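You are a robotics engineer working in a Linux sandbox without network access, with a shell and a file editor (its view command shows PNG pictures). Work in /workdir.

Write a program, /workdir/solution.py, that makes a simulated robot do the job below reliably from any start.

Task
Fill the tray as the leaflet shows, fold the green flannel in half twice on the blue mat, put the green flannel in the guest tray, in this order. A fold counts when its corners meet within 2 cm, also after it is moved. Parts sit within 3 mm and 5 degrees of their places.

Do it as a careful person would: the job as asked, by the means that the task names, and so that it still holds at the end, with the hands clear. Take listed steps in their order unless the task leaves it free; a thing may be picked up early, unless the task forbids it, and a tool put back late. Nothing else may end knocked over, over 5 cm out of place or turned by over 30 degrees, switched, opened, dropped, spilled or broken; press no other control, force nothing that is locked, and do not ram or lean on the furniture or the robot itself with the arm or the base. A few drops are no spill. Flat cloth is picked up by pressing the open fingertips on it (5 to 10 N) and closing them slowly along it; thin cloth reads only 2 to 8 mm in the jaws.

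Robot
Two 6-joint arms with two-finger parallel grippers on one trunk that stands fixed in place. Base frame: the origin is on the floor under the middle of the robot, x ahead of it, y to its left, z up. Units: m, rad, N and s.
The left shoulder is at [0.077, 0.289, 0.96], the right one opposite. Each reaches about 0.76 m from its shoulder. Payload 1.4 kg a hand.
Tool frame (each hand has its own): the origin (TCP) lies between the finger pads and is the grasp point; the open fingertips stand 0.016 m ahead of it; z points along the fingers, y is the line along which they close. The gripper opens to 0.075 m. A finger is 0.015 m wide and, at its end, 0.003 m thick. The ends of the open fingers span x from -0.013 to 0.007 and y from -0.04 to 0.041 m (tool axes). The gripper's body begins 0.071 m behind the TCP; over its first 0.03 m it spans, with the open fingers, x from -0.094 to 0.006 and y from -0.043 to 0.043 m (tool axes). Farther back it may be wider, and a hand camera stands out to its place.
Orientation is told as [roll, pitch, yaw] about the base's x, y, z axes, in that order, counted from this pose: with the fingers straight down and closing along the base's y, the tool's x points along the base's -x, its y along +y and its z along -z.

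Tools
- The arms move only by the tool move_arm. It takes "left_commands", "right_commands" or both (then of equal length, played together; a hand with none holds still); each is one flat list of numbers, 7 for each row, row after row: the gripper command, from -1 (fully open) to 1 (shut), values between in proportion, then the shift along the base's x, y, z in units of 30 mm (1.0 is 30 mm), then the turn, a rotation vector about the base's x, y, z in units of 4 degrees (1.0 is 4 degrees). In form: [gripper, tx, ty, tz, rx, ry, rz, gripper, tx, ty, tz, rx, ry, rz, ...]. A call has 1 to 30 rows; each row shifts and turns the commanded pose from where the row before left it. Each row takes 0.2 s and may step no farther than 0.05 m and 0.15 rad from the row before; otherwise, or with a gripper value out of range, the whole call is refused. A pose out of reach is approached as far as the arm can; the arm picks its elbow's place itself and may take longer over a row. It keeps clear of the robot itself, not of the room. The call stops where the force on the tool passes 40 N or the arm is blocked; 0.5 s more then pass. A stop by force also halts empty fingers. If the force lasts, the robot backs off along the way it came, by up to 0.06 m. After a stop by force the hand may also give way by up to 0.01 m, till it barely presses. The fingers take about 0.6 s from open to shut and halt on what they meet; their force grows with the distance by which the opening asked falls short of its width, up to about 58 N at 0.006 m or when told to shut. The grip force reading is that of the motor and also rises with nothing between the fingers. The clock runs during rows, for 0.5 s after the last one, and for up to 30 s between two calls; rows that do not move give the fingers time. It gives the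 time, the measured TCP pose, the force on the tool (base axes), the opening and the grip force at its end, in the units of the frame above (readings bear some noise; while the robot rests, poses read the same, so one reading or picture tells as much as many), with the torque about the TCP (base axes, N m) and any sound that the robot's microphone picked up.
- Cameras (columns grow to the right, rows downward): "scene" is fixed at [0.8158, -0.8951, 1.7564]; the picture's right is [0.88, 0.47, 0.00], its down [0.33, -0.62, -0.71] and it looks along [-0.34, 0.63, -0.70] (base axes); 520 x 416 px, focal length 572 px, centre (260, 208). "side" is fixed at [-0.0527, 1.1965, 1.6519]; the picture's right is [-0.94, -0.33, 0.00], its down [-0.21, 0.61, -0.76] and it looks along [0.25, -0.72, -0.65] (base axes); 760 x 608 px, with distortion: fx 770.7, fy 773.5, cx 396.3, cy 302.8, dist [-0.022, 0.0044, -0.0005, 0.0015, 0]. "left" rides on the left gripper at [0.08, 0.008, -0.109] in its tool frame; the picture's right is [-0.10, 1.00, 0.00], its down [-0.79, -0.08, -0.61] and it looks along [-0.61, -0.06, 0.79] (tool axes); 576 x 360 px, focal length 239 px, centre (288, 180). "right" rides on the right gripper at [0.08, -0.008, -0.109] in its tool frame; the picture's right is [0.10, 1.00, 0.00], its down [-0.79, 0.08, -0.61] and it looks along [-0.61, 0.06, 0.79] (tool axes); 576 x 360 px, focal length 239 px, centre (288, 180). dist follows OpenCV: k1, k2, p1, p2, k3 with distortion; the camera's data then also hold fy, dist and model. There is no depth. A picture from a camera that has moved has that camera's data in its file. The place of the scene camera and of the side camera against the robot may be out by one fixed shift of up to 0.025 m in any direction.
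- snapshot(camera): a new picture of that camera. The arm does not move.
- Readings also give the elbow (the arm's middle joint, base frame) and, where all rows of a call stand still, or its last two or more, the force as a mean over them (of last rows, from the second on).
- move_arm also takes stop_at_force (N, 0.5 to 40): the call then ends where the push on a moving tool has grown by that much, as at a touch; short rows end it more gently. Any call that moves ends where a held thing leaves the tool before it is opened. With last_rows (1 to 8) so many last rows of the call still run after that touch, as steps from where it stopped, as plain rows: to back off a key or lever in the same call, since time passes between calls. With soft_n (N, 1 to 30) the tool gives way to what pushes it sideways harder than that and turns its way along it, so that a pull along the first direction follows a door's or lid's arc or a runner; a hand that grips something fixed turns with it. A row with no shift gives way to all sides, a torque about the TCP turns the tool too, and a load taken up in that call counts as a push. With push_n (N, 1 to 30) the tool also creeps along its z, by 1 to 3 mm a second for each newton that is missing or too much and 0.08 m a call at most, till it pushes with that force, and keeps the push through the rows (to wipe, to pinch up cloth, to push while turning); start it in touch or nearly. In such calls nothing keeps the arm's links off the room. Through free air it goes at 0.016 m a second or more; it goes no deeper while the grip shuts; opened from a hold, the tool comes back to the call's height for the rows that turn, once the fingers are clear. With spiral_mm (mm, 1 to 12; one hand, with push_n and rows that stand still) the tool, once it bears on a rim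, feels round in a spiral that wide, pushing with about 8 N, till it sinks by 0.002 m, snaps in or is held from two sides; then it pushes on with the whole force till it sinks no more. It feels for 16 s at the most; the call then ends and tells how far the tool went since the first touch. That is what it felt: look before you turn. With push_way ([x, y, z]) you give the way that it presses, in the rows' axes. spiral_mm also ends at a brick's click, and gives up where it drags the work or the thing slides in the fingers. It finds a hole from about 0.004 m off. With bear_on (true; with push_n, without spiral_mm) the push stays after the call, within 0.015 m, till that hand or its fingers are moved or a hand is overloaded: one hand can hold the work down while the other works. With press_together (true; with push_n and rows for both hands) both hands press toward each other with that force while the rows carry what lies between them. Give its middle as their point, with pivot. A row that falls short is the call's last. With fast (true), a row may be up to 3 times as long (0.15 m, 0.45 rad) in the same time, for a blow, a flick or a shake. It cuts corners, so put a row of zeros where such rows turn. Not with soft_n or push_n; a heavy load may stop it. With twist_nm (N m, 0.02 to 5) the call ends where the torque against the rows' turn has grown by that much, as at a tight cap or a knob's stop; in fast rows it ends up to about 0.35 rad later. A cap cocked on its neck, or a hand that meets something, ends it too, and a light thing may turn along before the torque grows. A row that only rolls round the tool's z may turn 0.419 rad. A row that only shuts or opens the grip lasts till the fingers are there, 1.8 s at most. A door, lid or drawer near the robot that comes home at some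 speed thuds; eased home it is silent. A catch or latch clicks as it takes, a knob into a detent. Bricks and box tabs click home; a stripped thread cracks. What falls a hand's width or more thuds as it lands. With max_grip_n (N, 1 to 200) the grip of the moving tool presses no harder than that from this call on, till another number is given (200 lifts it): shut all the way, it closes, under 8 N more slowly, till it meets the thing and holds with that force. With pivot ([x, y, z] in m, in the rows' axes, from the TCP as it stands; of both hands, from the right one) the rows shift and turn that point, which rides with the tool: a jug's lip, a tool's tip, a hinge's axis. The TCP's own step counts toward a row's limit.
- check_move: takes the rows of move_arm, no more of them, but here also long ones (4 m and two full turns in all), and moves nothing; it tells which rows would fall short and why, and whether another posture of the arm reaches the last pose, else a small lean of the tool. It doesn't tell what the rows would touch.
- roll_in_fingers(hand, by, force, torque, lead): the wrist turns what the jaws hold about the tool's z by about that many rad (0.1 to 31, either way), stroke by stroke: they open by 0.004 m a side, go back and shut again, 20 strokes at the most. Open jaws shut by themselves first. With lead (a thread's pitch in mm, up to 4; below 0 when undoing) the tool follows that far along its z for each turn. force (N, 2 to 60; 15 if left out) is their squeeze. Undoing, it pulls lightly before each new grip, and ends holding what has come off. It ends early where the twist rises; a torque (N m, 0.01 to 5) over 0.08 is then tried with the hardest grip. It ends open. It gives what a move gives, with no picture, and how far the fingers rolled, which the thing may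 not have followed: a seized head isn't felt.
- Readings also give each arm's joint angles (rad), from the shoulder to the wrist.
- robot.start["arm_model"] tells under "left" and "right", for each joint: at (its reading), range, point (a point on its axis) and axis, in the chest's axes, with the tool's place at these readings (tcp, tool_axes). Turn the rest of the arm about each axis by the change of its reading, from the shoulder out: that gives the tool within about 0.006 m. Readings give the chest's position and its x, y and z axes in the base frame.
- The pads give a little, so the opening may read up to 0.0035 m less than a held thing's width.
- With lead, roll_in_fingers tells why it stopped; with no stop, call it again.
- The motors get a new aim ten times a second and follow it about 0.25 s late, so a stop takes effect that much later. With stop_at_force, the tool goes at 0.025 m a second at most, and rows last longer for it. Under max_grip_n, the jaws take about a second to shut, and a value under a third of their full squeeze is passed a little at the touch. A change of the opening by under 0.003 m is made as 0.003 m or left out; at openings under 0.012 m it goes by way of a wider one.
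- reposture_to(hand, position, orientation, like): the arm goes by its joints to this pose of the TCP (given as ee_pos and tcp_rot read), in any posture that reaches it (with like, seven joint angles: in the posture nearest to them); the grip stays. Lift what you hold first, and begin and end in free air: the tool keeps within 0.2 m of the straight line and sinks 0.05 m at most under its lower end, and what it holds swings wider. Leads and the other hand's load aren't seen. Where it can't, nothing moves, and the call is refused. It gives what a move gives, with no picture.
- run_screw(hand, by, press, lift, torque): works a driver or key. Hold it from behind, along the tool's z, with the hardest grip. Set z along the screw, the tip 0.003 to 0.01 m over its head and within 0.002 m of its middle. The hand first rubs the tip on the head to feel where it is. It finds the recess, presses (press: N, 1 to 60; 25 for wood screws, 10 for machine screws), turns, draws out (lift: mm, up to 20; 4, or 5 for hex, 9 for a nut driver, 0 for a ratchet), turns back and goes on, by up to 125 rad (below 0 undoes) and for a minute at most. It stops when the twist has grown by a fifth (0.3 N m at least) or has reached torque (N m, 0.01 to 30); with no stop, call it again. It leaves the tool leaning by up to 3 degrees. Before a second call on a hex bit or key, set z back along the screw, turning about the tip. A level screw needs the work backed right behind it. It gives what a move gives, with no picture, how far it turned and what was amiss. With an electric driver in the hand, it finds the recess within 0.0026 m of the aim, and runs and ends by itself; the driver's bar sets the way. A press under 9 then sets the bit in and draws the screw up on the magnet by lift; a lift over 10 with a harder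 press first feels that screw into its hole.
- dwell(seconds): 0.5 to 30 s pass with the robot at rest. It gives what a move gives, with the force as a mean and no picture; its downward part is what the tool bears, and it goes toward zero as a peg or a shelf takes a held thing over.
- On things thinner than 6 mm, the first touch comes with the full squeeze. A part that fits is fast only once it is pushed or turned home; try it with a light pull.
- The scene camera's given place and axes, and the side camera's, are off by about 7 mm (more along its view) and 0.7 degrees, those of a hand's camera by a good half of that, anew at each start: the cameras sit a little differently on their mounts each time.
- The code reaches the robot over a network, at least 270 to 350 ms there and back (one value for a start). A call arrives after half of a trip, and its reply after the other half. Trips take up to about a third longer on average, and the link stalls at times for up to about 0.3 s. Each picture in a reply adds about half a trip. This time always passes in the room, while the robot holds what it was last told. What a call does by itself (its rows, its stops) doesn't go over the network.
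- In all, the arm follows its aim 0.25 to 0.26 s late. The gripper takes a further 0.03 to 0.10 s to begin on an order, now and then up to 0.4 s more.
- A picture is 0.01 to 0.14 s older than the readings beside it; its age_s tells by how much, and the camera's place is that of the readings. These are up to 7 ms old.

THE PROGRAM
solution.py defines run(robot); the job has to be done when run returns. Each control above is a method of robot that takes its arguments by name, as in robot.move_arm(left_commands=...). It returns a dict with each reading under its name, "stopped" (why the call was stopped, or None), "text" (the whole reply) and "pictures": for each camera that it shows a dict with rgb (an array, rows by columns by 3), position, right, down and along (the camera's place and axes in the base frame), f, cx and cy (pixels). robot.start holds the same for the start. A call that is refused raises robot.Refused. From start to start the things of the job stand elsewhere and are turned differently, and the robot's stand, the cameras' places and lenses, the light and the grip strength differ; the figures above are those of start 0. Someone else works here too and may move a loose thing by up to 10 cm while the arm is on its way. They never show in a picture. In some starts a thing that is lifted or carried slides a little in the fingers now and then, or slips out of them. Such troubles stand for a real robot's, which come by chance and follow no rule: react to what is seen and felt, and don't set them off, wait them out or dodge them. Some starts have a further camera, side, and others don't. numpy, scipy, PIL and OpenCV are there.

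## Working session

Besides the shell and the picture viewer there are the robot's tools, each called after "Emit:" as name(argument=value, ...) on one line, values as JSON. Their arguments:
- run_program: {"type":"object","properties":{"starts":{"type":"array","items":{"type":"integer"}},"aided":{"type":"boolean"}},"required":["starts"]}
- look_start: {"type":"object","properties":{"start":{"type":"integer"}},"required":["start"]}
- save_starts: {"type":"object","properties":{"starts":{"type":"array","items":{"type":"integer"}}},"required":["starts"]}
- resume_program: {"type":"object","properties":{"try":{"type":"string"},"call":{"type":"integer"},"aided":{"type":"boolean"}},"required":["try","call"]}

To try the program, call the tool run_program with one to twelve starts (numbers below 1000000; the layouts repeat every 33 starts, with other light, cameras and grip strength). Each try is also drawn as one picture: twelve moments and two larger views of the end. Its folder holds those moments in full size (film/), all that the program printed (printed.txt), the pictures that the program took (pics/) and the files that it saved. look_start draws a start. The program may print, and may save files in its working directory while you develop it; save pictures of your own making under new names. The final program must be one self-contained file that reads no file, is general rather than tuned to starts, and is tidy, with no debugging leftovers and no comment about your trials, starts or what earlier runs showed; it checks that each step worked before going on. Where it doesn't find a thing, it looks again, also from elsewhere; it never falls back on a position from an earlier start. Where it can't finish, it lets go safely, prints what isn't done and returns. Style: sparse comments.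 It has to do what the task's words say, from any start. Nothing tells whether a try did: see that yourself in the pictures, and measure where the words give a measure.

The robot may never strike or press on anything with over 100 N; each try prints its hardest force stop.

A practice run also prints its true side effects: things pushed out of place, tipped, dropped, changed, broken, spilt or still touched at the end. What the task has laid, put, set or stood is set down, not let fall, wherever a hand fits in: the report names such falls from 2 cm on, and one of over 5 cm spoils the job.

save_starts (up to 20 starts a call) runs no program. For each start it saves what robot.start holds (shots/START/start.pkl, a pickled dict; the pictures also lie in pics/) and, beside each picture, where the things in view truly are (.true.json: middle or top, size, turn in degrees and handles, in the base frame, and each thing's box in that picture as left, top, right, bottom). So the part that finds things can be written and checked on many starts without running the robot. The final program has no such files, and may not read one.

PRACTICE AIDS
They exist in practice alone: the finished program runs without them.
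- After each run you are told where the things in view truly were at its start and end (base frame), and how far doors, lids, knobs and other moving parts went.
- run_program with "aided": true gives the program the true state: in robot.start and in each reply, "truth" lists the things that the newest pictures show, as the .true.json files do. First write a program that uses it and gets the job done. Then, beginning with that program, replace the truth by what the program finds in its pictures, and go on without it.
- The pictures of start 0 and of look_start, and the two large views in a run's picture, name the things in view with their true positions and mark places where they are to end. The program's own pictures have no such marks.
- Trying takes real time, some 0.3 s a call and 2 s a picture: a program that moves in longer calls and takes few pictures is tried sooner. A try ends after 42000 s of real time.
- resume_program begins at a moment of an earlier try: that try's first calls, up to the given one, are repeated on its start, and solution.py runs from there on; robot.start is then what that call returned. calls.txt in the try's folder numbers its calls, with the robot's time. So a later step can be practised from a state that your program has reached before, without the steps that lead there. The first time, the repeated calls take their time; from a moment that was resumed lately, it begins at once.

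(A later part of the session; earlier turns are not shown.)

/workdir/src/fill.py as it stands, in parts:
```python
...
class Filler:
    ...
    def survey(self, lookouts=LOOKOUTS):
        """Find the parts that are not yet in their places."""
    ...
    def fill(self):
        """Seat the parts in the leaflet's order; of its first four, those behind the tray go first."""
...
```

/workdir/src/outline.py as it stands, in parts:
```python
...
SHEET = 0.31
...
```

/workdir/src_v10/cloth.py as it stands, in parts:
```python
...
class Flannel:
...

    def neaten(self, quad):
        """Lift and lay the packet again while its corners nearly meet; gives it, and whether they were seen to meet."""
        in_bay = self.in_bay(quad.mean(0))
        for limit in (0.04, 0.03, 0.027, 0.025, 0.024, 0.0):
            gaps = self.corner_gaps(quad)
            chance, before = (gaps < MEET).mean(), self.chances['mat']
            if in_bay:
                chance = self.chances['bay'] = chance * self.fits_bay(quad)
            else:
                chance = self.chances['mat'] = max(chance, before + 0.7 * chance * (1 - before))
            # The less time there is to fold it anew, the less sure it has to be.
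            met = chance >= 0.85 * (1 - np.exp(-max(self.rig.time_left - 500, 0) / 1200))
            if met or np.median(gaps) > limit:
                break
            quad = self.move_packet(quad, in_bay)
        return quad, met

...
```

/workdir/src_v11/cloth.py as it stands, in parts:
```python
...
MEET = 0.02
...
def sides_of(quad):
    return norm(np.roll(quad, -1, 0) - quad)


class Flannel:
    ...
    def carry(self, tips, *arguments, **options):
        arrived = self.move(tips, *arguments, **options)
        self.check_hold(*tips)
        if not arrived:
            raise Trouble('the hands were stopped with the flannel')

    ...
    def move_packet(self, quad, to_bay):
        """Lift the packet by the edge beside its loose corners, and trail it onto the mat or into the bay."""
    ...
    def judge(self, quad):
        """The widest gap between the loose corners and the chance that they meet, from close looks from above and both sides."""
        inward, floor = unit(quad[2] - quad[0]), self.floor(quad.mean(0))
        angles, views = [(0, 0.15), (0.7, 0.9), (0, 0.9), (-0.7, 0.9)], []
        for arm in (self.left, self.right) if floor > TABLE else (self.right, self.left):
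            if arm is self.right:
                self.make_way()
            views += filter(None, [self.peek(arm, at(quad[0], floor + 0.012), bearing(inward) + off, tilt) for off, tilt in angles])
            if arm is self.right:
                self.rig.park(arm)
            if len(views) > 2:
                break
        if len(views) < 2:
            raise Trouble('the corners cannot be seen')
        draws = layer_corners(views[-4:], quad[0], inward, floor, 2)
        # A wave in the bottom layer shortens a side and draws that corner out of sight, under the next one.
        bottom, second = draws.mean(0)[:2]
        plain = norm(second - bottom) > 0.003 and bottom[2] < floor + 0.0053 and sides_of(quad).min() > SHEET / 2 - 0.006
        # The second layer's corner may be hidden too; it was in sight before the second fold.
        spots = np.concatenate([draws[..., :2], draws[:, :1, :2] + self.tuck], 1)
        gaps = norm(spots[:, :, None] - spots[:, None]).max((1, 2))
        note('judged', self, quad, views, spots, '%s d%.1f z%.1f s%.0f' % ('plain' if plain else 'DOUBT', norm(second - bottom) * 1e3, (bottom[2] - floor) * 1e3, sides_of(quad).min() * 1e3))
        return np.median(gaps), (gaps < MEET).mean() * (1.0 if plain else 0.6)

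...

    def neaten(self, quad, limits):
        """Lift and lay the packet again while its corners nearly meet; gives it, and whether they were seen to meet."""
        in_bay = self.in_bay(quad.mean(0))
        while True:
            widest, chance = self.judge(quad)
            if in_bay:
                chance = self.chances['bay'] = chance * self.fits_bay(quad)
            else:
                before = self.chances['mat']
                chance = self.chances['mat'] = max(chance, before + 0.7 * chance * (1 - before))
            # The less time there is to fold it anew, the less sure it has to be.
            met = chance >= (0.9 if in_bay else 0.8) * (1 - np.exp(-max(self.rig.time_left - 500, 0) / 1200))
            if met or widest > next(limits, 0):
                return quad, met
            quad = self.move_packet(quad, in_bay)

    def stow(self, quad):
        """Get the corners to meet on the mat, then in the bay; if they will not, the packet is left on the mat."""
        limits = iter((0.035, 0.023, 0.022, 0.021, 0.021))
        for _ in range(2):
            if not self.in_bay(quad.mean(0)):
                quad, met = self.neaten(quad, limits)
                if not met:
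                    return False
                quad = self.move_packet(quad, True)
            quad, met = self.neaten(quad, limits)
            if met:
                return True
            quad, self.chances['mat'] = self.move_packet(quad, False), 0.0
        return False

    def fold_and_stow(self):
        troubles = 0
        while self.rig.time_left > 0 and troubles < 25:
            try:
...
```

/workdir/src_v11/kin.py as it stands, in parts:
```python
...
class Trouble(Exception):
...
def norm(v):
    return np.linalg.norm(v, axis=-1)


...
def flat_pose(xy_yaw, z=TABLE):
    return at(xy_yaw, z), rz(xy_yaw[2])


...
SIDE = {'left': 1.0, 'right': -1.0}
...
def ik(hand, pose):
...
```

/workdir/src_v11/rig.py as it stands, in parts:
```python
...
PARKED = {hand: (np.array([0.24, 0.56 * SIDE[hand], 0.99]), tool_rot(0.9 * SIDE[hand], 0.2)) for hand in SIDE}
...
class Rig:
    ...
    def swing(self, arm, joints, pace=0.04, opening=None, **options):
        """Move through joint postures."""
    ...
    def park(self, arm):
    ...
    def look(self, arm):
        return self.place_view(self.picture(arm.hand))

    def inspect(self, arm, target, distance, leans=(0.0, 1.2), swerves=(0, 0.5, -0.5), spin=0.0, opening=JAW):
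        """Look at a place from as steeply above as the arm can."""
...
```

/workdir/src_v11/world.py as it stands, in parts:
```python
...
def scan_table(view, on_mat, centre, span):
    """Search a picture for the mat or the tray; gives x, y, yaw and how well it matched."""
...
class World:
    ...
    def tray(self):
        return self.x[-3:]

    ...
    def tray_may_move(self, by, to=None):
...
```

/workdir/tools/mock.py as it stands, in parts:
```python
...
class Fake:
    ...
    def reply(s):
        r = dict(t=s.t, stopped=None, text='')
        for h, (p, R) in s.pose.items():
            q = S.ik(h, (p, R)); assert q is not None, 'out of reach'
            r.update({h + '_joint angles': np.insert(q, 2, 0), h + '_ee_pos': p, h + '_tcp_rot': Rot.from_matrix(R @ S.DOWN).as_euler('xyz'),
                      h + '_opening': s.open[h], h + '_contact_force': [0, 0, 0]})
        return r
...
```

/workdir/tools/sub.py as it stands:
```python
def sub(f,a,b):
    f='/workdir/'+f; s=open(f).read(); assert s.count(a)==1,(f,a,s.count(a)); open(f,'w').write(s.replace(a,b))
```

```bash
cd /workdir; cat src/main.py src/setup.py; grep -n "def find_tray" -A32 src/fill.py
```

```text
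# ---------------------------------------------------------------- the job

def clear_hands(rig):
    """Set down what is still held, and take the hands out of the way."""
    for arm in rig.arms.values():
        with contextlib.suppress(Trouble):
            if arm.grip > 0.99:
                tip = tip_of(arm.pose)
                rig.line(arm, shifted(arm.pose, (floor_at(tip[:2], rig.world.tray) + 0.02 - tip[2]) * UP), pace=0.01, stop_at_force=12)
                rig.jaws(arm, min(arm.opening + 0.02, JAW), 3)
        arm.load = np.zeros((0, 4))
        with contextlib.suppress(Trouble):
            rig.park(arm)


def fill_tray(rig):
    """Gives the names of the parts that were not seen to sit in their places, and whether all are in the tray at least."""
    filler = Filler(rig)
    for _ in range(3):
        try:
            filler.fill()
            return [part.name for part in filler.parts if not part.seated], True
        except Exception as trouble:
            print(f'Tray: {trouble}.')
            note('trouble', filler, filler.parts[0], trouble)
            clear_hands(rig)
    return [part.name for part in filler.parts if not part.seated], False


def do_job(rig, undone):
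    get_bearings(rig)
    amiss, filled = fill_tray(rig)
    undone[:1] = [f'the {name} is not in its place' for name in amiss]
    if not filled:
        return
    rig.lowest, rig.heap = TABLE, 0.0
    rig.send({hand: [arm.aim] for hand, arm in rig.arms.items()}, max_grip_n=200)
    flannel = Flannel(rig)
    if flannel.fold_and_stow():
        undone[-2:] = ["the flannel's corners may be over 2 cm apart"] * int(min(flannel.chances.values()) < 0.6)


def run(robot):
    rig = Rig(robot)
    undone = ['the tray is not filled', 'the flannel is not folded', 'the flannel is not in the tray']
    try:
        do_job(rig, undone)
    except Trouble as trouble:
        print(f'Stopped: {trouble}.')
    if rig.world:
        clear_hands(rig)
    print('Not done: ' + '; '.join(undone) + '.' if undone else 'Done.')


# ---------------------------------------------------------------- getting the bearings

def get_bearings(rig):
    """Find mat and tray, and learn from them where the hands and their cameras truly are."""
    for hand, arm in rig.arms.items():
        rig.swing(arm, [ik(hand, PARKED[hand])], opening=JAW)
    views = [rig.picture(camera) for camera in rig.cameras]
    scans = [(scan_table(v, False, (0.45, 0.0), (0.25, 0.3)), scan_table(v, True, (0.47, 0.35), (0.25, 0.4))) for v in views]
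    (tray, _), (mat, _) = max(scans, key=lambda scan: scan[0][1] + scan[1][1])
    rig.world = World(tray, mat)
    for hand, arm in rig.arms.items():
        for k, (offset, distance, lean, spin, swerve) in enumerate((((0.0, 0.06), 0.36, 0.15, 0, 0), ((0.03, 0.0), 0.3, 0.2, 0.9, -0.3),
                                                                    ((0.0, 0.05), 0.3, 0.2, -0.9, 0.3), ((0.06, 0.0), 0.27, 0.55, 0, 0))):
            for more in np.arange(0, 0.6, 0.1):
                pose = watching(hand, at(rig.world.tray[:2] + offset, TABLE + 0.02), distance, lean + more, spin, swerve)
                pose[0][2] = max(pose[0][2], 0.9)
                if arm.reaches(pose, 0.08):
                    break
            rig.swing(arm, [arm.joints_for(pose)], rest=1)
            view = rig.picture(hand)
            if k == 0:
                arm.mount = fit_mount([view, View(rig.robot.start['pictures'][hand])], arm.given_mount)
            rig.place_view(view)
        stretched = np.array([-SIDE[hand] * facing(hand, rig.world.tray) - 0.25, 0.95, 0.6, 1.43, np.pi / 2, 0.0])
        rig.swing(arm, [stretched], rest=1)
        rig.look(arm)
        rig.swing(arm, [ik(hand, PARKED[hand])])
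    return views
61:    def find_tray(self):
62-        """Look anew where the tray stands, in case it has been pushed."""
63-        rig, world = self.rig, self.rig.world
64-        arm, before = rig.arms['right'], world.tray.copy()
65-        world.tray_may_move(0.005)
66-        view = rig.inspect(arm, carry(self.tray.pose, at((0.02, 0), 0.02)), 0.34)
67-        note('tray', self, self.parts[0], str(view.tray_met), world.tray - before)
68-        if (view.tray_met or 0) < 0.3:
69-            world.tray_may_move(0.004, scan_table(view, False, before[:2], (0.12, 0.12))[0])
70-            if (rig.look(arm).tray_met or 0) < 0.3:
71-                world.tray_may_move(0.004, before)
72-
73-    def survey(self, lookouts=LOOKOUTS):
74-        """Find the parts that are not yet in their places."""
75-        rig, views = self.rig, []
76-        for hand, places in itertools.groupby(lookouts, key=lambda lookout: lookout[0]):
77-            for _, offset, spin in places:
78-                with contextlib.suppress(Trouble):
79-                    views.append(rig.inspect(rig.arms[hand], carry(self.tray.pose, at(offset, 0.02)), 0.31, spin=spin))
80-            rig.park(rig.arms[hand])
81-        loose = sorted((part for part in self.parts if not part.seated), key=lambda part: part.shape in (POT, TUBE, LID))
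82-        for part in loose:
83-            if part in rig.things and self.refit(part, views) is False:
84-                self.forget(part)
85-        for search in (self.glance_for, self.search_for):
86-            for part in loose:
87-                if part not in rig.things:
88-                    search(part, views, self.free_spots(part, 0.12 if lookouts is LOOKOUTS else 0.27))
89-
90-    def free_spots(self, part, leftmost):
91-        """Where the part may be; among the tray's recesses, which look like the lid, only once it has been lifted."""
92-        rig = self.rig
93-        xy = rig.world.tray[:2] + np.mgrid[-0.27:0.33:0.003, -0.42:leftmost:0.003].reshape(2, -1).T
```

```bash
cd /workdir; cat src/rig.py
```

```text
# ---------------------------------------------------------------- room to move

def box_distance(points, pose, half):
    d = np.abs((points - pose[0]) @ pose[1]) - half
    return norm(np.maximum(d, 0)) + np.minimum(d.max(-1), 0)


@functools.lru_cache(None)
def hand_balls(hand, opening):
    """The hand as balls (x, y, z, radius) in the tool's frame."""
    balls = []
    for z in (0.016, 0.012, 0.007, 0.0, -0.008, -0.016, -0.025, -0.033, -0.04, -0.048, -0.06, -0.07):
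        far, thick = (np.interp(-z, -FINGER[:, 0], FINGER[:, k]) for k in (1, 2))
        for x in np.linspace(far, FINGER_NEAR, 2 + int(-far / 0.009)):
            balls += [(x, side * (opening / 2 + y), z, 0.0) for side in (-1, 1) for y in (0, thick)]
    balls += [(x, y, z, 0.008) for x in np.linspace(-0.087, -0.002, 6) for y in np.linspace(-0.04, 0.04, 6) for z in (-0.066, -0.082)]
    balls += [(-0.044, 0, z, 0.035) for z in (-0.11, -0.14, -0.17)]
    balls += [(x, 0.006 * SIDE[hand], -0.117, 0.01) for x in (0.0, 0.015, 0.03, 0.045, 0.06)]
    return np.array(balls + [(0.085, 0.008 * SIDE[hand], -0.117, 0.024)])


def link_balls(hand, q):
    shoulder, elbow, wrist, centre = chain(hand, q)[1][1:5]
    balls = [np.r_[a + (b - a) * s, 0.04] for a, b in ((shoulder, elbow), (elbow, wrist)) for s in (0.4, 0.6, 0.8, 1.0)]
    return np.array(balls + [np.r_[wrist, 0.05], np.r_[centre, 0.05]])


BULKY_HAND = np.array([[-0.044, 0, -0.12, 0.04], [-0.044, 0, -0.07, 0.068], [-0.02, 0.025, -0.03, 0.035], [-0.02, -0.025, -0.03, 0.035],
                       [0, 0, 0, 0.025], [0.085, 0, -0.117, 0.034], [0.035, 0, -0.117, 0.025]])


def moved_balls(pose, balls):
    return np.c_[carry(pose, balls[:, :3]), balls[:, 3]]


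PLATE = (np.array([0.0375, 0.0, 0.87]), np.eye(3)), np.array([0.1175, 0.42, 0.027])


def robot_distance(points):
    d = box_distance(points, *PLATE) - 0.008
    for hand in SIDE:
        d = np.minimum(d, norm(points - arm_base(hand) + [0, 0, 0.02]) - 0.07)
    return d


def tray_distance(points, tray):
    local = (points - at(tray, TABLE)) @ rz(tray[2])
    xy, z = local[..., :2], local[..., 2]
    d = box_distance(local, (np.zeros(3), np.eye(3)), np.r_[TRAY_HALF, TRAY_HIGH])
    return np.maximum(d, np.minimum(BAY_HALF - np.abs(xy - BAY).max(-1), z - BAY_FLOOR))


def floor_at(xy, tray):
    """The height of table or tray at these places."""
    local = (xy - tray[:2]) @ rz(tray[2])[:2, :2]
    return TABLE + np.where(np.all(np.abs(local - BAY) < BAY_HALF, -1), BAY_FLOOR, TRAY_HIGH) * np.all(np.abs(local) < TRAY_HALF, -1)


def leaflet_distance(points, tray):
    x, y, z = np.moveaxis((points - at(tray, TABLE)) @ rz(tray[2]), -1, 0)
    foot = np.interp(y, (-0.25, -0.2), (0.32, 0.24))
    return np.maximum(np.maximum(0.83 * (foot - x) + 0.56 * z, y - 0.23), z - 0.27)


def laundry_distance(points, mat):
    x, y, z = np.moveaxis((points - at(mat, TABLE)) @ rz(mat[2]), -1, 0)
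    return np.maximum(z - 0.06, np.minimum(0.28 - y, np.maximum(0.2 - x, -y)))


# ---------------------------------------------------------------- the robot

TIME_LIMIT = 9000
PARKED = {hand: (np.array([0.24, 0.56 * SIDE[hand], 0.99]), tool_rot(0.9 * SIDE[hand], 0.2)) for hand in SIDE}


def spline(waypoints, lengths, pace):
    """Rows along a chain of legs, gentle at both ends; a leg is a function of its share."""
    ends = np.cumsum(lengths)
    total = max(ends[-1], 1e-6)
    count = max(2, int(np.ceil(total / pace + min(2.0, total / pace * 2))))
    speed = np.minimum(np.minimum(np.arange(count) + 0.5, np.arange(count)[::-1] + 0.3) / 2, 1)
    out = []
    for s in np.cumsum(speed) / speed.sum() * total:
        k = min(np.searchsorted(ends, s), len(ends) - 1)
        out.append(waypoints[k](1 - (ends[k] - s) / max(lengths[k], 1e-9)))
    return out


def stride(a, b):
    d = gap(a, b)
    return max(norm(d[:3]), 0.3 * norm(d[3:]))


class Arm:
    def __init__(self, hand, reading):
        self.hand = hand
        self.flaws = FLAW_MEAN
        self.sense, self.drift = np.zeros(6), np.zeros(6)
        self.q = None
        self.hear(reading)
        self.aim, self.unsure = self.read, True
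        self.load = np.zeros((0, 4))
        self.grip = 1 - 2 * min(self.opening / JAW, 1)
        self.given_mount = compose(invert(self.read), View(reading['pictures'][hand]).given)
        self.mount, self.mounts_read = self.given_mount, 1

    def hear(self, reading):
        get = lambda name: np.array(reading[f'{self.hand}_{name}'], float)
        q = np.delete(get('joint angles'), 2)
        if self.q is not None:
            self.sense = np.clip(self.sense + (q - self.q) / 0.003 * (np.abs(q - self.q) > 0.0025), -1, 1)
        self.q = q
        self.read = get('ee_pos'), Rot.from_euler('xyz', get('tcp_rot')).as_matrix() @ DOWN
        self.opening, self.force = float(get('opening')), get('contact_force')

    @property
    def pose(self):
        return nudged(flawed(self.hand, self.flaws, self.read, self.q, self.sense)[0], self.drift)

    def pose_at(self, q):
        return flawed(self.hand, self.flaws, fk(self.hand, q), q, np.zeros(6))[0]

    def joints_for(self, pose):
        return joints_for(self.hand, self.flaws, pose)

    def reaches(self, pose, margin=0.03):
        return slack(self.joints_for(pose)) > margin

    def command_for(self, pose):
        if not self.reaches(pose, -0.02):
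            pose = self.leaning(pose, most=0.2, margin=-0.02)
        if pose is None:
            raise Trouble(f'the {self.hand} arm does not reach there')
        return fk(self.hand, self.joints_for(pose))

    def aimed_joints(self):
        q = ik(self.hand, self.aim)
        return self.q if q is None else q

    def aimed(self):
        return self.pose_at(self.aimed_joints())

    def give(self, pose):
        """How far the fingertips yield upward per newton."""
        tool, points, axes = chain(self.hand, self.joints_for(pose))
        return (cross(axes, tip_of(tool) - points)[:, 2] ** 2 / JOINT_STIFFNESS).sum()

    def leaning(self, pose, toward=None, most=1.8, margin=0.04, least=0.0):
        """The pose, leant outward about its fingertips as far as it takes to reach it; None if that does not help."""
        way = rz(facing(self.hand, pose[0]) if toward is None else toward)
        for lean in np.arange(least, most, 0.025):
            leant = tip_pose(tip_of(pose), way @ ry(-lean) @ way.T @ pose[1])
            if self.reaches(leant, margin):
                return leant
        return None


class Rig:
    def __init__(self, robot):
        self.robot = robot
        self.arms = {hand: Arm(hand, robot.start) for hand in SIDE}
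        self.cameras = [name for name in ('scene', 'side') if name in robot.start['pictures']]
        self.world = None
        self.things = []
        self.lowest, self.heap = TABLE, 0.0
        self.casts = {}
        self.stopped, self.time_left, self.began = None, TIME_LIMIT, time.monotonic()

    def call(self, control, **arguments):
        try:
            reply = getattr(self.robot, control)(**arguments)
        except self.robot.Refused as refusal:
            for arm in self.arms.values():
                if f'{arm.hand}_commands' in arguments:
                    arm.aim, arm.unsure = arm.read, True
            raise Trouble(f'{control} was refused: {refusal}') from refusal
        for arm in self.arms.values():
            arm.hear(reply)
        self.stopped, self.time_left = reply['stopped'], TIME_LIMIT - max(reply['t'], (time.monotonic() - self.began) / 4)
        return reply

    def send(self, commands, grips=None, rest=0, **options):
        """Play commanded poses, hand by hand; true if the call was not stopped."""
        count = max(len(poses) for poses in commands.values()) + rest
        rows = {}
        for hand, poses in commands.items():
            arm = self.arms[hand]
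            poses = [arm.aim] + list(poses)
            poses += poses[-1:] * (count + 1 - len(poses))
            grip = np.broadcast_to((grips or {}).get(hand, arm.grip), count)
            rows[hand] = np.c_[grip, [gap(b, a) for a, b in zip(poses, poses[1:])]]
            arm.aim, arm.grip = poses[-1], float(grip[-1])
        sizes = np.max([np.maximum(norm(r[:, 1:4]) / 0.049, norm(r[:, 4:]) / 0.147) for r in rows.values()], 0)
        parts = (sizes / (3 if options.get('fast') else 1)).astype(int) + 1
        count = parts.sum()
        for hand, r in rows.items():
            rows[hand] = np.repeat(np.c_[r[:, 0], r[:, 1:] / parts[:, None] / np.repeat([0.03, np.radians(4)], 3)], parts, 0)
        for k in range(0, count, 30):
            reply = self.call('move_arm', **{f'{hand}_commands': r[k:k + 30].ravel().tolist() for hand, r in rows.items()}, **options)
            lost = self.stopped or 'out of reach' in reply['text']
            if lost or 'push_n' in options:
                for hand in SIDE if self.stopped else rows:
                    self.arms[hand].aim, self.arms[hand].unsure = self.arms[hand].read, not (self.stopped and hand in rows)
            if lost:
                return False
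        return True

    def follow(self, paths, pace=0.04, grips=None, rest=0, **options):
        """Move the hands together along straight legs through true poses."""
        chains = {hand: [self.arms[hand].aimed()] + list(poses) for hand, poses in paths.items()}
        legs = range(max(map(len, chains.values())) - 1)
        lengths = [max(stride(c[k], c[k + 1]) for c in chains.values()) for k in legs]
        rows = spline([lambda s, k=k: {hand: between(c[k], c[k + 1], s) for hand, c in chains.items()} for k in legs], lengths, pace)
        return self.send({hand: [self.arms[hand].command_for(row[hand]) for row in rows] for hand in paths}, grips, rest, **options)

    def line(self, arm, *poses, pace=0.03, opening=None, **options):
        grips = None if opening is None else {arm.hand: 1 - 2 * opening / JAW}
        return self.follow({arm.hand: poses}, pace, grips, **options)

    def swing(self, arm, joints, pace=0.04, opening=None, **options):
        """Move through joint postures."""
        if arm.unsure:
            self.anchor(arm)
        arm.drift = np.zeros(6)
        qs = [arm.aimed_joints()] + list(joints)
        dense = [a + (b - a) * s for a, b in zip(qs, qs[1:]) for s in np.linspace(0, 1, 8, endpoint=False)] + qs[-1:]
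        poses = [fk(arm.hand, q) for q in dense]
        legs = [lambda s, a=a, b=b: fk(arm.hand, a + (b - a) * s) for a, b in zip(dense, dense[1:])]
        rows = spline(legs, [stride(a, b) for a, b in zip(poses, poses[1:])], pace)
        return self.send({arm.hand: rows}, None if opening is None else {arm.hand: 1 - 2 * opening / JAW}, **options)

    def anchor(self, arm):
        """Make the commanded pose a known one."""
        p, R = arm.aim = arm.read
        arm.unsure = False
        with contextlib.suppress(Trouble):
            self.call('reposture_to', hand=arm.hand, position=p.tolist(), orientation=Rot.from_matrix(R @ DOWN).as_euler('xyz').tolist())

    def clearance(self, arm, qs, opening=None, floor=None, ignore=(), load=True, alone=False):
        """The least room that arm, hand and load have in these postures."""
        shape = hand_balls(arm.hand, round(max(arm.opening, 0) if opening is None else opening, 3))
        shape = np.vstack([shape, arm.load]) if load else shape
        hand = np.vstack([moved_balls(arm.pose_at(q), shape) for q in qs])
        links = np.vstack([link_balls(arm.hand, q) for q in qs])
        balls = np.vstack([hand, links])
        points, tray = balls[:, :3], self.world.tray
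        rooms = [tray_distance(points, tray), leaflet_distance(points, tray), laundry_distance(points, self.world.mat)]
        rooms += [thing.distance(points) for thing in self.things if thing not in ignore and thing.base is not arm]
        rooms.append(points[:, 2] - (self.lowest if floor is None else floor))
        if self.heap:
            rooms.append(box_distance(points, flat_pose(self.world.mat), np.r_[MAT_HALF - 0.02, self.heap]))
        room = min((np.min(rooms, 0) - balls[:, 3]).min(), (robot_distance(hand[:, :3]) - hand[:, 3]).min())
        if alone:
            return room
        other = next(a for a in self.arms.values() if a is not arm)
        other_links = link_balls(other.hand, other.q)
        other_balls = np.vstack([moved_balls(other.pose, BULKY_HAND), other_links])
        between_arms = (norm(points[:, None] - other_balls[:, :3]) - other_balls[:, 3] - balls[:, 3:]).min() - 0.02
        return min(room, between_arms, norm(links[:, None, :3] - other_links[:, :3]).min() - 0.17)

    def way(self, arm, start, goal, opening=None):
        """Postures that lead from one to the other with room to spare, or None."""
        wanted = min(0.025, self.clearance(arm, [start], opening), self.clearance(arm, [goal], opening)) - 0.003

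        def raised(q, z, inward):
            p, R = arm.pose_at(q)
            p = at(p[:2] + inward * unit(arm_base(arm.hand)[:2] - p[:2]), max(p[2], TABLE + z))
            pose = arm.leaning((p, R), most=1.0)
            return pose and arm.joints_for(pose)

        routes = [[]]
        for inward, z in itertools.product((0, 0.06, -0.06), (0.1, 0.14, 0.18, 0.24, 0.3)):
            a, b = raised(start, z, inward), raised(goal, z, inward)
            routes += [[a], [b], [a, b]]
        for route in routes:
            if any(q is None for q in route):
                continue
            qs = [start] + route + [goal]
            steps = [max(2, int(stride(fk(arm.hand, a), fk(arm.hand, b)) / 0.015)) for a, b in zip(qs, qs[1:])]
            dense = [a + (b - a) * s for a, b, n in zip(qs, qs[1:], steps) for s in np.arange(1, n + 1) / n]
            if all(self.clearance(arm, dense[k::3], opening) > wanted for k in range(min(3, len(dense)))):
                return qs[1:]
        return None

    def travel(self, arm, pose, opening=None, pace=0.042, **options):
        goal = arm.joints_for(pose)
        if slack(goal) < 0:
            raise Trouble(f'the {arm.hand} arm does not reach there')
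        widest = max(arm.opening, opening or 0)
        route = self.way(arm, arm.aimed_joints(), goal, widest)
        if route is None:
            raise Trouble(f'no free way for the {arm.hand} arm')
        return self.swing(arm, route, pace, opening, **options)

    def park(self, arm):
        for _ in range(3):
            with contextlib.suppress(Trouble):
                if self.travel(arm, PARKED[arm.hand]):
                    return
            higher = arm.leaning(shifted(arm.pose, 0.03 * UP), most=0.5, margin=0.0)
            if higher:
                self.line(arm, higher)
        raise Trouble(f'the {arm.hand} arm cannot get back')

    def jaws(self, arm, opening, rows=1, **options):
        widths = np.linspace(arm.opening, opening, rows + 1)[1:]
        return self.send({arm.hand: [arm.aim] * rows}, {arm.hand: 1 - 2 * widths / JAW}, **options)

    def picture(self, camera):
        view = View(self.robot.snapshot(camera=camera)['pictures'][camera])
        view.camera = camera
        if camera in self.arms:
            arm = self.arms[camera]
            arm.mounts_read += 1
            arm.given_mount = between(arm.given_mount, compose(invert(arm.read), view.given), 1 / arm.mounts_read)
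            view.hand, view.opening = camera, arm.opening
            view.state = compose(view.given, invert(arm.given_mount)), arm.q, arm.sense
        return view

    def place_view(self, view):
        arm = self.arms[view.hand]
        view.mount = arm.mount
        view.mask_gripper(arm.mount, view.opening)
        free = view.free.copy()
        view.tray_met = self.world.sight(view, [solid for thing in self.things for solid in thing.solids()])
        view.tool = compose(view.pose, invert(arm.mount))
        self.balance(view)
        view.free = free
        for each in self.arms.values():
            each.flaws = self.world.flaws(each.hand)
        arm.drift = np.zeros(6)
        arm.drift = gap(view.tool, arm.pose)
        return view

    def balance(self, view):
        """Take out the camera's colour cast, as judged by the mat."""
        logs = np.log(cv2.GaussianBlur(view.colour, (0, 0), 0.8))
        hues = logs[..., 1:2] - logs[..., ::2]
        spots = np.array(list(itertools.product(np.linspace(-0.95, 0.95, 40), repeat=2))) * MAT_HALF
        spots = carry(flat_pose(self.world.mat), np.c_[spots, np.zeros(len(spots))])
        uv = view.project(spots[view.local(spots)[:, 2] > 0.05])
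        found = sample(hues, np.vstack([uv[view.sees(uv)], [0, 0]]))[:-1]
        found = found[found[:, 0] - found[:, 1] > 0.2]
        casts = self.casts.setdefault(view.camera, [])
        if len(found) > 150:
            casts.append(np.median(found, 0) - MAT_HUES)
        view.hues = hues - (np.median(casts, 0) if casts else np.zeros(2)).astype(np.float32)

    def look(self, arm):
        return self.place_view(self.picture(arm.hand))

    def inspect(self, arm, target, distance, leans=(0.0, 1.2), swerves=(0, 0.5, -0.5), spin=0.0, opening=JAW):
        """Look at a place from as steeply above as the arm can."""
        for lean, swerve in itertools.product(np.arange(*leans, 0.1), swerves):
            pose = watching(arm.hand, target, distance, lean, spin, swerve)
            q = arm.joints_for(pose)
            if slack(q) > 0.05 and self.clearance(arm, [q], opening) > 0.02:
                self.travel(arm, pose, opening)
                return self.look(arm)
        raise Trouble(f'the {arm.hand} hand finds no place to look from')


def facing(hand, point):
    return bearing(point[:2] - arm_base(hand)[:2])


def watching(hand, target, distance, lean, spin=0.0, swerve=0.0, off_axis=0.33):
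    """The tool pose whose camera sees the target from that far, in the clear part of its picture."""
    R = tool_rot(facing(hand, target) + swerve, lean, spin)
    return target - R @ (np.array([0.08, 0, -0.109]) + distance * np.array([-np.sin(off_axis), 0, np.cos(off_axis)])), R
```

```bash
cd /workdir; sed -n 1,60p src/fill.py; grep -n "find_tray" src/*.py | cut -c1-150; cat src/judge.py
```

```text
# ---------------------------------------------------------------- filling the tray

ABOVE_PARTS = TABLE + 0.085
# Where to look for parts: the hand, the place relative to the tray, the hand's spin.
LOOKOUTS = (('right', (-0.14, -0.19), 0), ('right', (-0.15, -0.33), 0), ('right', (-0.02, -0.23), 0), ('right', (0.06, -0.2), 1),
            ('right', (0.06, -0.25), -1), ('right', (0.21, -0.2), 0))
ELSEWHERE = (('right', (-0.16, -0.27), 1), ('right', (-0.16, -0.27), -1), ('right', (0.02, -0.34), 0), ('right', (0.2, -0.32), 0),
             ('right', (0.1, -0.12), 0), ('right', (-0.08, -0.05), 0), ('left', (-0.1, -0.05), 0), ('left', (0.08, -0.05), 0),
             ('left', (0.2, 0.06), 0), ('left', (-0.05, 0.18), 0))


class Filler:
    def __init__(self, rig):
        self.rig = rig
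        self.tray = Fixtures(rig.world)
        self.parts = kit(self.tray)

    # ---- finding

    def screens(self, part):
        return [self.tray] + [thing for thing in self.rig.things if thing is not part]

    def set_down(self, part, pose):
        on_tray = floor_at(pose[0][:2], self.rig.world.tray) > TABLE
        part.put(pose, self.tray if on_tray else None)
        if part not in self.rig.things:
            self.rig.things.append(part)

    def accept(self, part, fit):
        self.set_down(part, fit.pose)
        part.yaw_doubt = np.hypot(np.sqrt(fit.spread[5, 5]), 0.005)

    def forget(self, part):
        part.base, part.seated = None, False
        self.rig.things = [thing for thing in self.rig.things if thing is not part]

    def refit(self, part, views, shift=0.003, least=FOUND):
        """Follow a resting part over a short way; None if it is out of sight."""
        fit = Fit(part.shape, part.pose, views, resting_doubt(part.shape, part.pose, shift, part.yaw_doubt), self.screens(part))
        note('refit', self, part, fit)
        if fit.merit > least:
            self.accept(part, fit)
        return bool(fit.merit > least) if fit.seen > 0.4 or fit.merit > least else None

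    def examine(self, target, first=None, count=2):
        """Close views of a place from several sides."""
        rig, views = self.rig, []
        for arm in sorted(rig.arms.values(), key=lambda arm: (arm is not first, norm(target - arm_base(arm.hand)))):
            for side in (1, -1):
                for swerve, distance in itertools.product((0.8, 0.55, 0.3, 0.1), (0.19, 0.23, 0.28, 0.34)):
                    with contextlib.suppress(Trouble):
                        views.append(rig.inspect(arm, target, distance, (0.1, 0.85), (side * swerve,)))
                        break
            rig.park(arm)
            if len(views) >= count:
                break
        return views

src/fill.py:61:    def find_tray(self):
src/fill.py:348:            self.find_tray()


# ---------------------------------------------------------------- seeing the corners of the layers

CROP, CROP_PIXEL = 96, 0.0011
NET_SHAPES = [(144, 12), (108, 12), (48, 24), (216, 24), (216, 24), (96, 32)] + [(288, 32)] * 4 + [(32, 96), (216, 24), (216, 24), (24, 16)]
# How high the corners lie, bottom layer first, and how much that varies.
LAYER_HEIGHTS = {1: ([0.004, 0.009, 0.009, 0.009], 0.004), 2: ([0.004, 0.009, 0.022, 0.03], [0.004, 0.008, 0.016, 0.016])}


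def net_layers():
    data = lzma.decompress(base64.b85decode(''.join(NET_WEIGHTS.split())))
    for rows, columns in NET_SHAPES:
        scale, bias = np.frombuffer(data, np.float16, 2 * columns).reshape(2, -1).astype(np.float32)
        yield np.frombuffer(data, np.int8, rows * columns, 4 * columns).reshape(rows, -1) * scale, bias
        data = data[(rows + 4) * columns:]


def corner_heat(features):
    """A small convolutional network: for each layer, the chance that its corner lies in each cell of 2 by 2 pixels."""
    layers = net_layers()

    def convolve(x, least=0.0):
        weights, bias = next(layers)
        x, size = np.maximum(x, least), len(x)
        if len(weights) > x.shape[2]:
            padded = np.pad(x, ((1, 1), (1, 1), (0, 0)))
            x = np.dstack([padded[i:i + size, j:j + size] for i in range(3) for j in range(3)])
        return x @ weights + bias

    def refine(x):
        return x + convolve(convolve(x))

    def halve(x):
        return np.dstack([x[i::2, j::2] for i in range(2) for j in range(2)])

    def double(x):
        return x.reshape(len(x), len(x), 2, 2, -1).swapaxes(1, 2).reshape(2 * len(x), 2 * len(x), -1)

    fine = refine(convolve(halve(convolve(convolve(halve(features), -np.inf)))))
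    coarse = refine(refine(convolve(halve(fine))))
    return softmax(double(convolve(refine(fine + double(convolve(coarse))))), axis=(0, 1))


def corner_evidence(view, target, inward, points):
    """The log chance of each layer's corner at these points, from an upright crop of the view around the target."""
    eye, middle = view.pose[0], (CROP - 1) / 2
    z = unit(target - eye)
    x = unit(cross(z, UP + 0.3 * at(inward, 0)))
    axes = np.array([x, cross(z, x)])
    uv = view.project(target + (np.dstack(np.meshgrid(np.arange(CROP), np.arange(CROP))) - middle) @ axes * CROP_PIXEL)
    logs, seen = np.log(sample(view.rgb, uv) + np.float32(10)), view.sees(uv, 0)
    green = logs[..., 1]
    features = np.dstack([2 * (green - green[seen].sum() / max(seen.sum(), 1)), 3 * (green[..., None] - logs[..., ::2]),
                          np.full_like(green, np.arccos(-z[2]) + 0.3)]) * seen[..., None]
    heat = (corner_heat(features) + corner_heat(features[:, ::-1])[:, ::-1]) / 2
    pixels = (points - eye) @ axes.T / ((points - eye) @ z)[..., None] * norm(target - eye) / CROP_PIXEL + middle
    return sample(np.log(heat + 1e-5).astype(np.float32), (pixels - 0.5) / 2)


def layer_corners(views, corner, inward, floor, folds):
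    """Many draws of where the corners of the layers lie, by what the views show together."""
    target = at(corner + 0.008 * inward, floor + 0.014)
    spots, heights = target[:2] + np.mgrid[-0.042:0.043:0.0015, -0.042:0.043:0.0015].reshape(2, -1).T, np.arange(0.002, 0.064, 0.003)
    points = np.stack(np.broadcast_arrays(spots[:, :1], spots[:, 1:], floor + heights), -1)
    usual, spread = LAYER_HEIGHTS[folds]
    logs = 0.6 * sum(corner_evidence(view, target, inward, points) for view in views)
    chances = softmax(logs - 0.5 * np.minimum(((heights[:, None] - usual) / spread) ** 2, 12), axis=(0, 1))
    dice = np.random.default_rng(0)
    return np.stack([dice.choice(points.reshape(-1, 3), 1500, p=p) for p in chances.reshape(-1, 4).T], 1)
```

```bash
cd /workdir/tools; cat > e_fin.py <<'EOF'
from sub import sub
sub('src/cloth.py', '''        plain = norm(second - bottom) > 0.003 and bottom[2] < floor + 0.0053 and sides_of(quad).min() > SHEET / 2 - 0.006
''', '''        plain, full = norm(second - bottom) > 0.003 and bottom[2] < floor + 0.0053, sides_of(quad).min() > SHEET / 2 - 0.006
''')
sub('src/cloth.py', "('plain' if plain else 'DOUBT',", "('plain' if plain and full else 'DOUBT',")
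sub('src/cloth.py', '''(gaps < MEET).mean() * (1.0 if plain else 0.6)''', '''(gaps < MEET).mean() * min(1.0 if plain else 0.8, 1.0 if full else 0.5)''')
sub('src/cloth.py', '''    def neaten(self, quad, limits):
        """Lift and lay the packet again while its corners nearly meet; gives it, and whether they were seen to meet."""
        in_bay = self.in_bay(quad.mean(0))
        while True:
''', '''    def neaten(self, quad):
        """Lift and lay the packet again while its corners nearly meet; gives it, and whether they were seen to meet."""
        in_bay = self.in_bay(quad.mean(0))
        for limit in (0.021, -1) if in_bay else (0.035, 0.023, 0.022, -1):
''')
sub('src/cloth.py', '''            if met or widest > next(limits, 0):''', '''            if met or widest > limit:''')
sub('src/cloth.py', '''        limits = iter((0.035, 0.023, 0.022, 0.021, 0.021))
        for _ in range(2):
            if not self.in_bay(quad.mean(0)):
                quad, met = self.neaten(quad, limits)
                if not met:
                    return False
                quad = self.move_packet(quad, True)
            quad, met = self.neaten(quad, limits)
            if met:
                return True
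            quad, self.chances['mat'] = self.move_packet(quad, False), 0.0
        return False
''', '''        if not self.in_bay(quad.mean(0)):
            quad, met = self.neaten(quad)
            if not met:
                return False
            with contextlib.suppress(Trouble):
                self.rig.find_tray()
            self.rig.park(self.right)
            quad = self.move_packet(quad, True)
        quad, met = self.neaten(quad)
        if not met:
            self.chances['mat'] = 0.0
            self.move_packet(quad, False)
        return met
''')
old = open('/workdir/src/fill.py').read()
a = old.index('    def find_tray(self):'); b = old.index('    def survey(self, lookouts')
open('/workdir/src/fill.py', 'w').write((old[:a] + old[b:]).replace('self.find_tray()', 'self.rig.find_tray()'))
sub('src/rig.py', '''        raise Trouble(f'the {arm.hand} hand finds no place to look from')
''', '''        raise Trouble(f'the {arm.hand} hand finds no place to look from')

    def find_tray(self):
        """Look anew where the tray stands, in case it has been pushed."""
        arm, world = self.arms['right'], self.world
        before = world.tray.copy()
        world.tray_may_move(0.005)
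        view = self.inspect(arm, carry(flat_pose(before), [0.02, 0, 0.02]), 0.34)
        if (view.tray_met or 0) < 0.3:
            world.tray_may_move(0.004, scan_table(view, False, before[:2], (0.12, 0.12))[0])
            if (self.look(arm).tray_met or 0) < 0.3:
                world.tray_may_move(0.004, before)
''')
sub('src/rig.py', "parts = (sizes / (3 if options.get('fast') else 1)).astype(int) + 1", "parts = sizes.astype(int) + 1")
sub('src/rig.py', '''            lost = self.stopped or 'out of reach' in reply['text']
            if lost or 'push_n' in options:
                for hand in SIDE if self.stopped else rows:
                    self.arms[hand].aim, self.arms[hand].unsure = self.arms[hand].read, not (self.stopped and hand in rows)
            if lost:
                return False
''', '''            if self.stopped or 'out of reach' in reply['text']:
                for hand in SIDE if self.stopped else rows:
                    self.arms[hand].aim, self.arms[hand].unsure = self.arms[hand].read, not (self.stopped and hand in rows)
                return False
''')
sub('src/setup.py', '''        rig.swing(arm, [ik(hand, PARKED[hand])])
    return views
''', '''        rig.swing(arm, [ik(hand, PARKED[hand])])
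''')
EOF
grep -n "push_n\|fast" ../src/{kin,cam,world,setup,parts,plan,fill,outline,judge,cloth,main}.py | cut -c1-160; grep -n "class Fixtures" -A16 ../src/*.py | cut -c1-160; grep -n "get_bearings" ../src/{z0,q0,z13,dev,main}.py m4.py m5.py| cut -c1-160; sed -n 340,356p ../src/fill.py
```

```text
../src/parts.py:112:class Fixtures:
../src/parts.py-113-    """The tray, as what parts rest on, and it and the robot's base plate as they block the view."""
../src/parts.py-114-
../src/parts.py-115-    def __init__(self, world):
../src/parts.py-116-        self.world = world
../src/parts.py-117-
../src/parts.py-118-    @property
../src/parts.py-119-    def pose(self):
../src/parts.py-120-        return flat_pose(self.world.tray)
../src/parts.py-121-
../src/parts.py-122-    def hides(self, points, eye):
../src/parts.py-123-        def at_height(z):
../src/parts.py-124-            return points + np.clip((z - points[:, 2:]) / np.maximum(eye[2] - points[:, 2:], 1e-3), 0, 1) * (eye - points)
../src/parts.py-125-
../src/parts.py-126-        by_plate = np.any([box_distance(at_height(z), *PLATE) < 0.006 for z in (0.845, 0.895)], 0)
../src/parts.py-127-        return by_plate | (tray_distance(at_height(TABLE + TRAY_HIGH - 0.001), self.world.tray) < -0.0005)
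../src/parts.py-128-
../src/z0.py:10:    rig.first = get_bearings(rig); rig.first = None
../src/z13.py:2:_bearings = get_bearings
../src/z13.py:3:def get_bearings(rig):
../src/main.py:33:    get_bearings(rig)
        try:
            self.take(part, move)
            if not self.lower(part, move):
                raise Trouble(f'the {part.name} does not go in')
            self.release(part, move)
        except Trouble as trouble:
            note('trouble', self, part, trouble)
            self.put_back(part, move)
            self.find_tray()
            self.survey()
            return False
        part.placings += move.seats
        if not move.seats:
            self.rig.park(move.arm)
        return True

    def seat(self, part):
```

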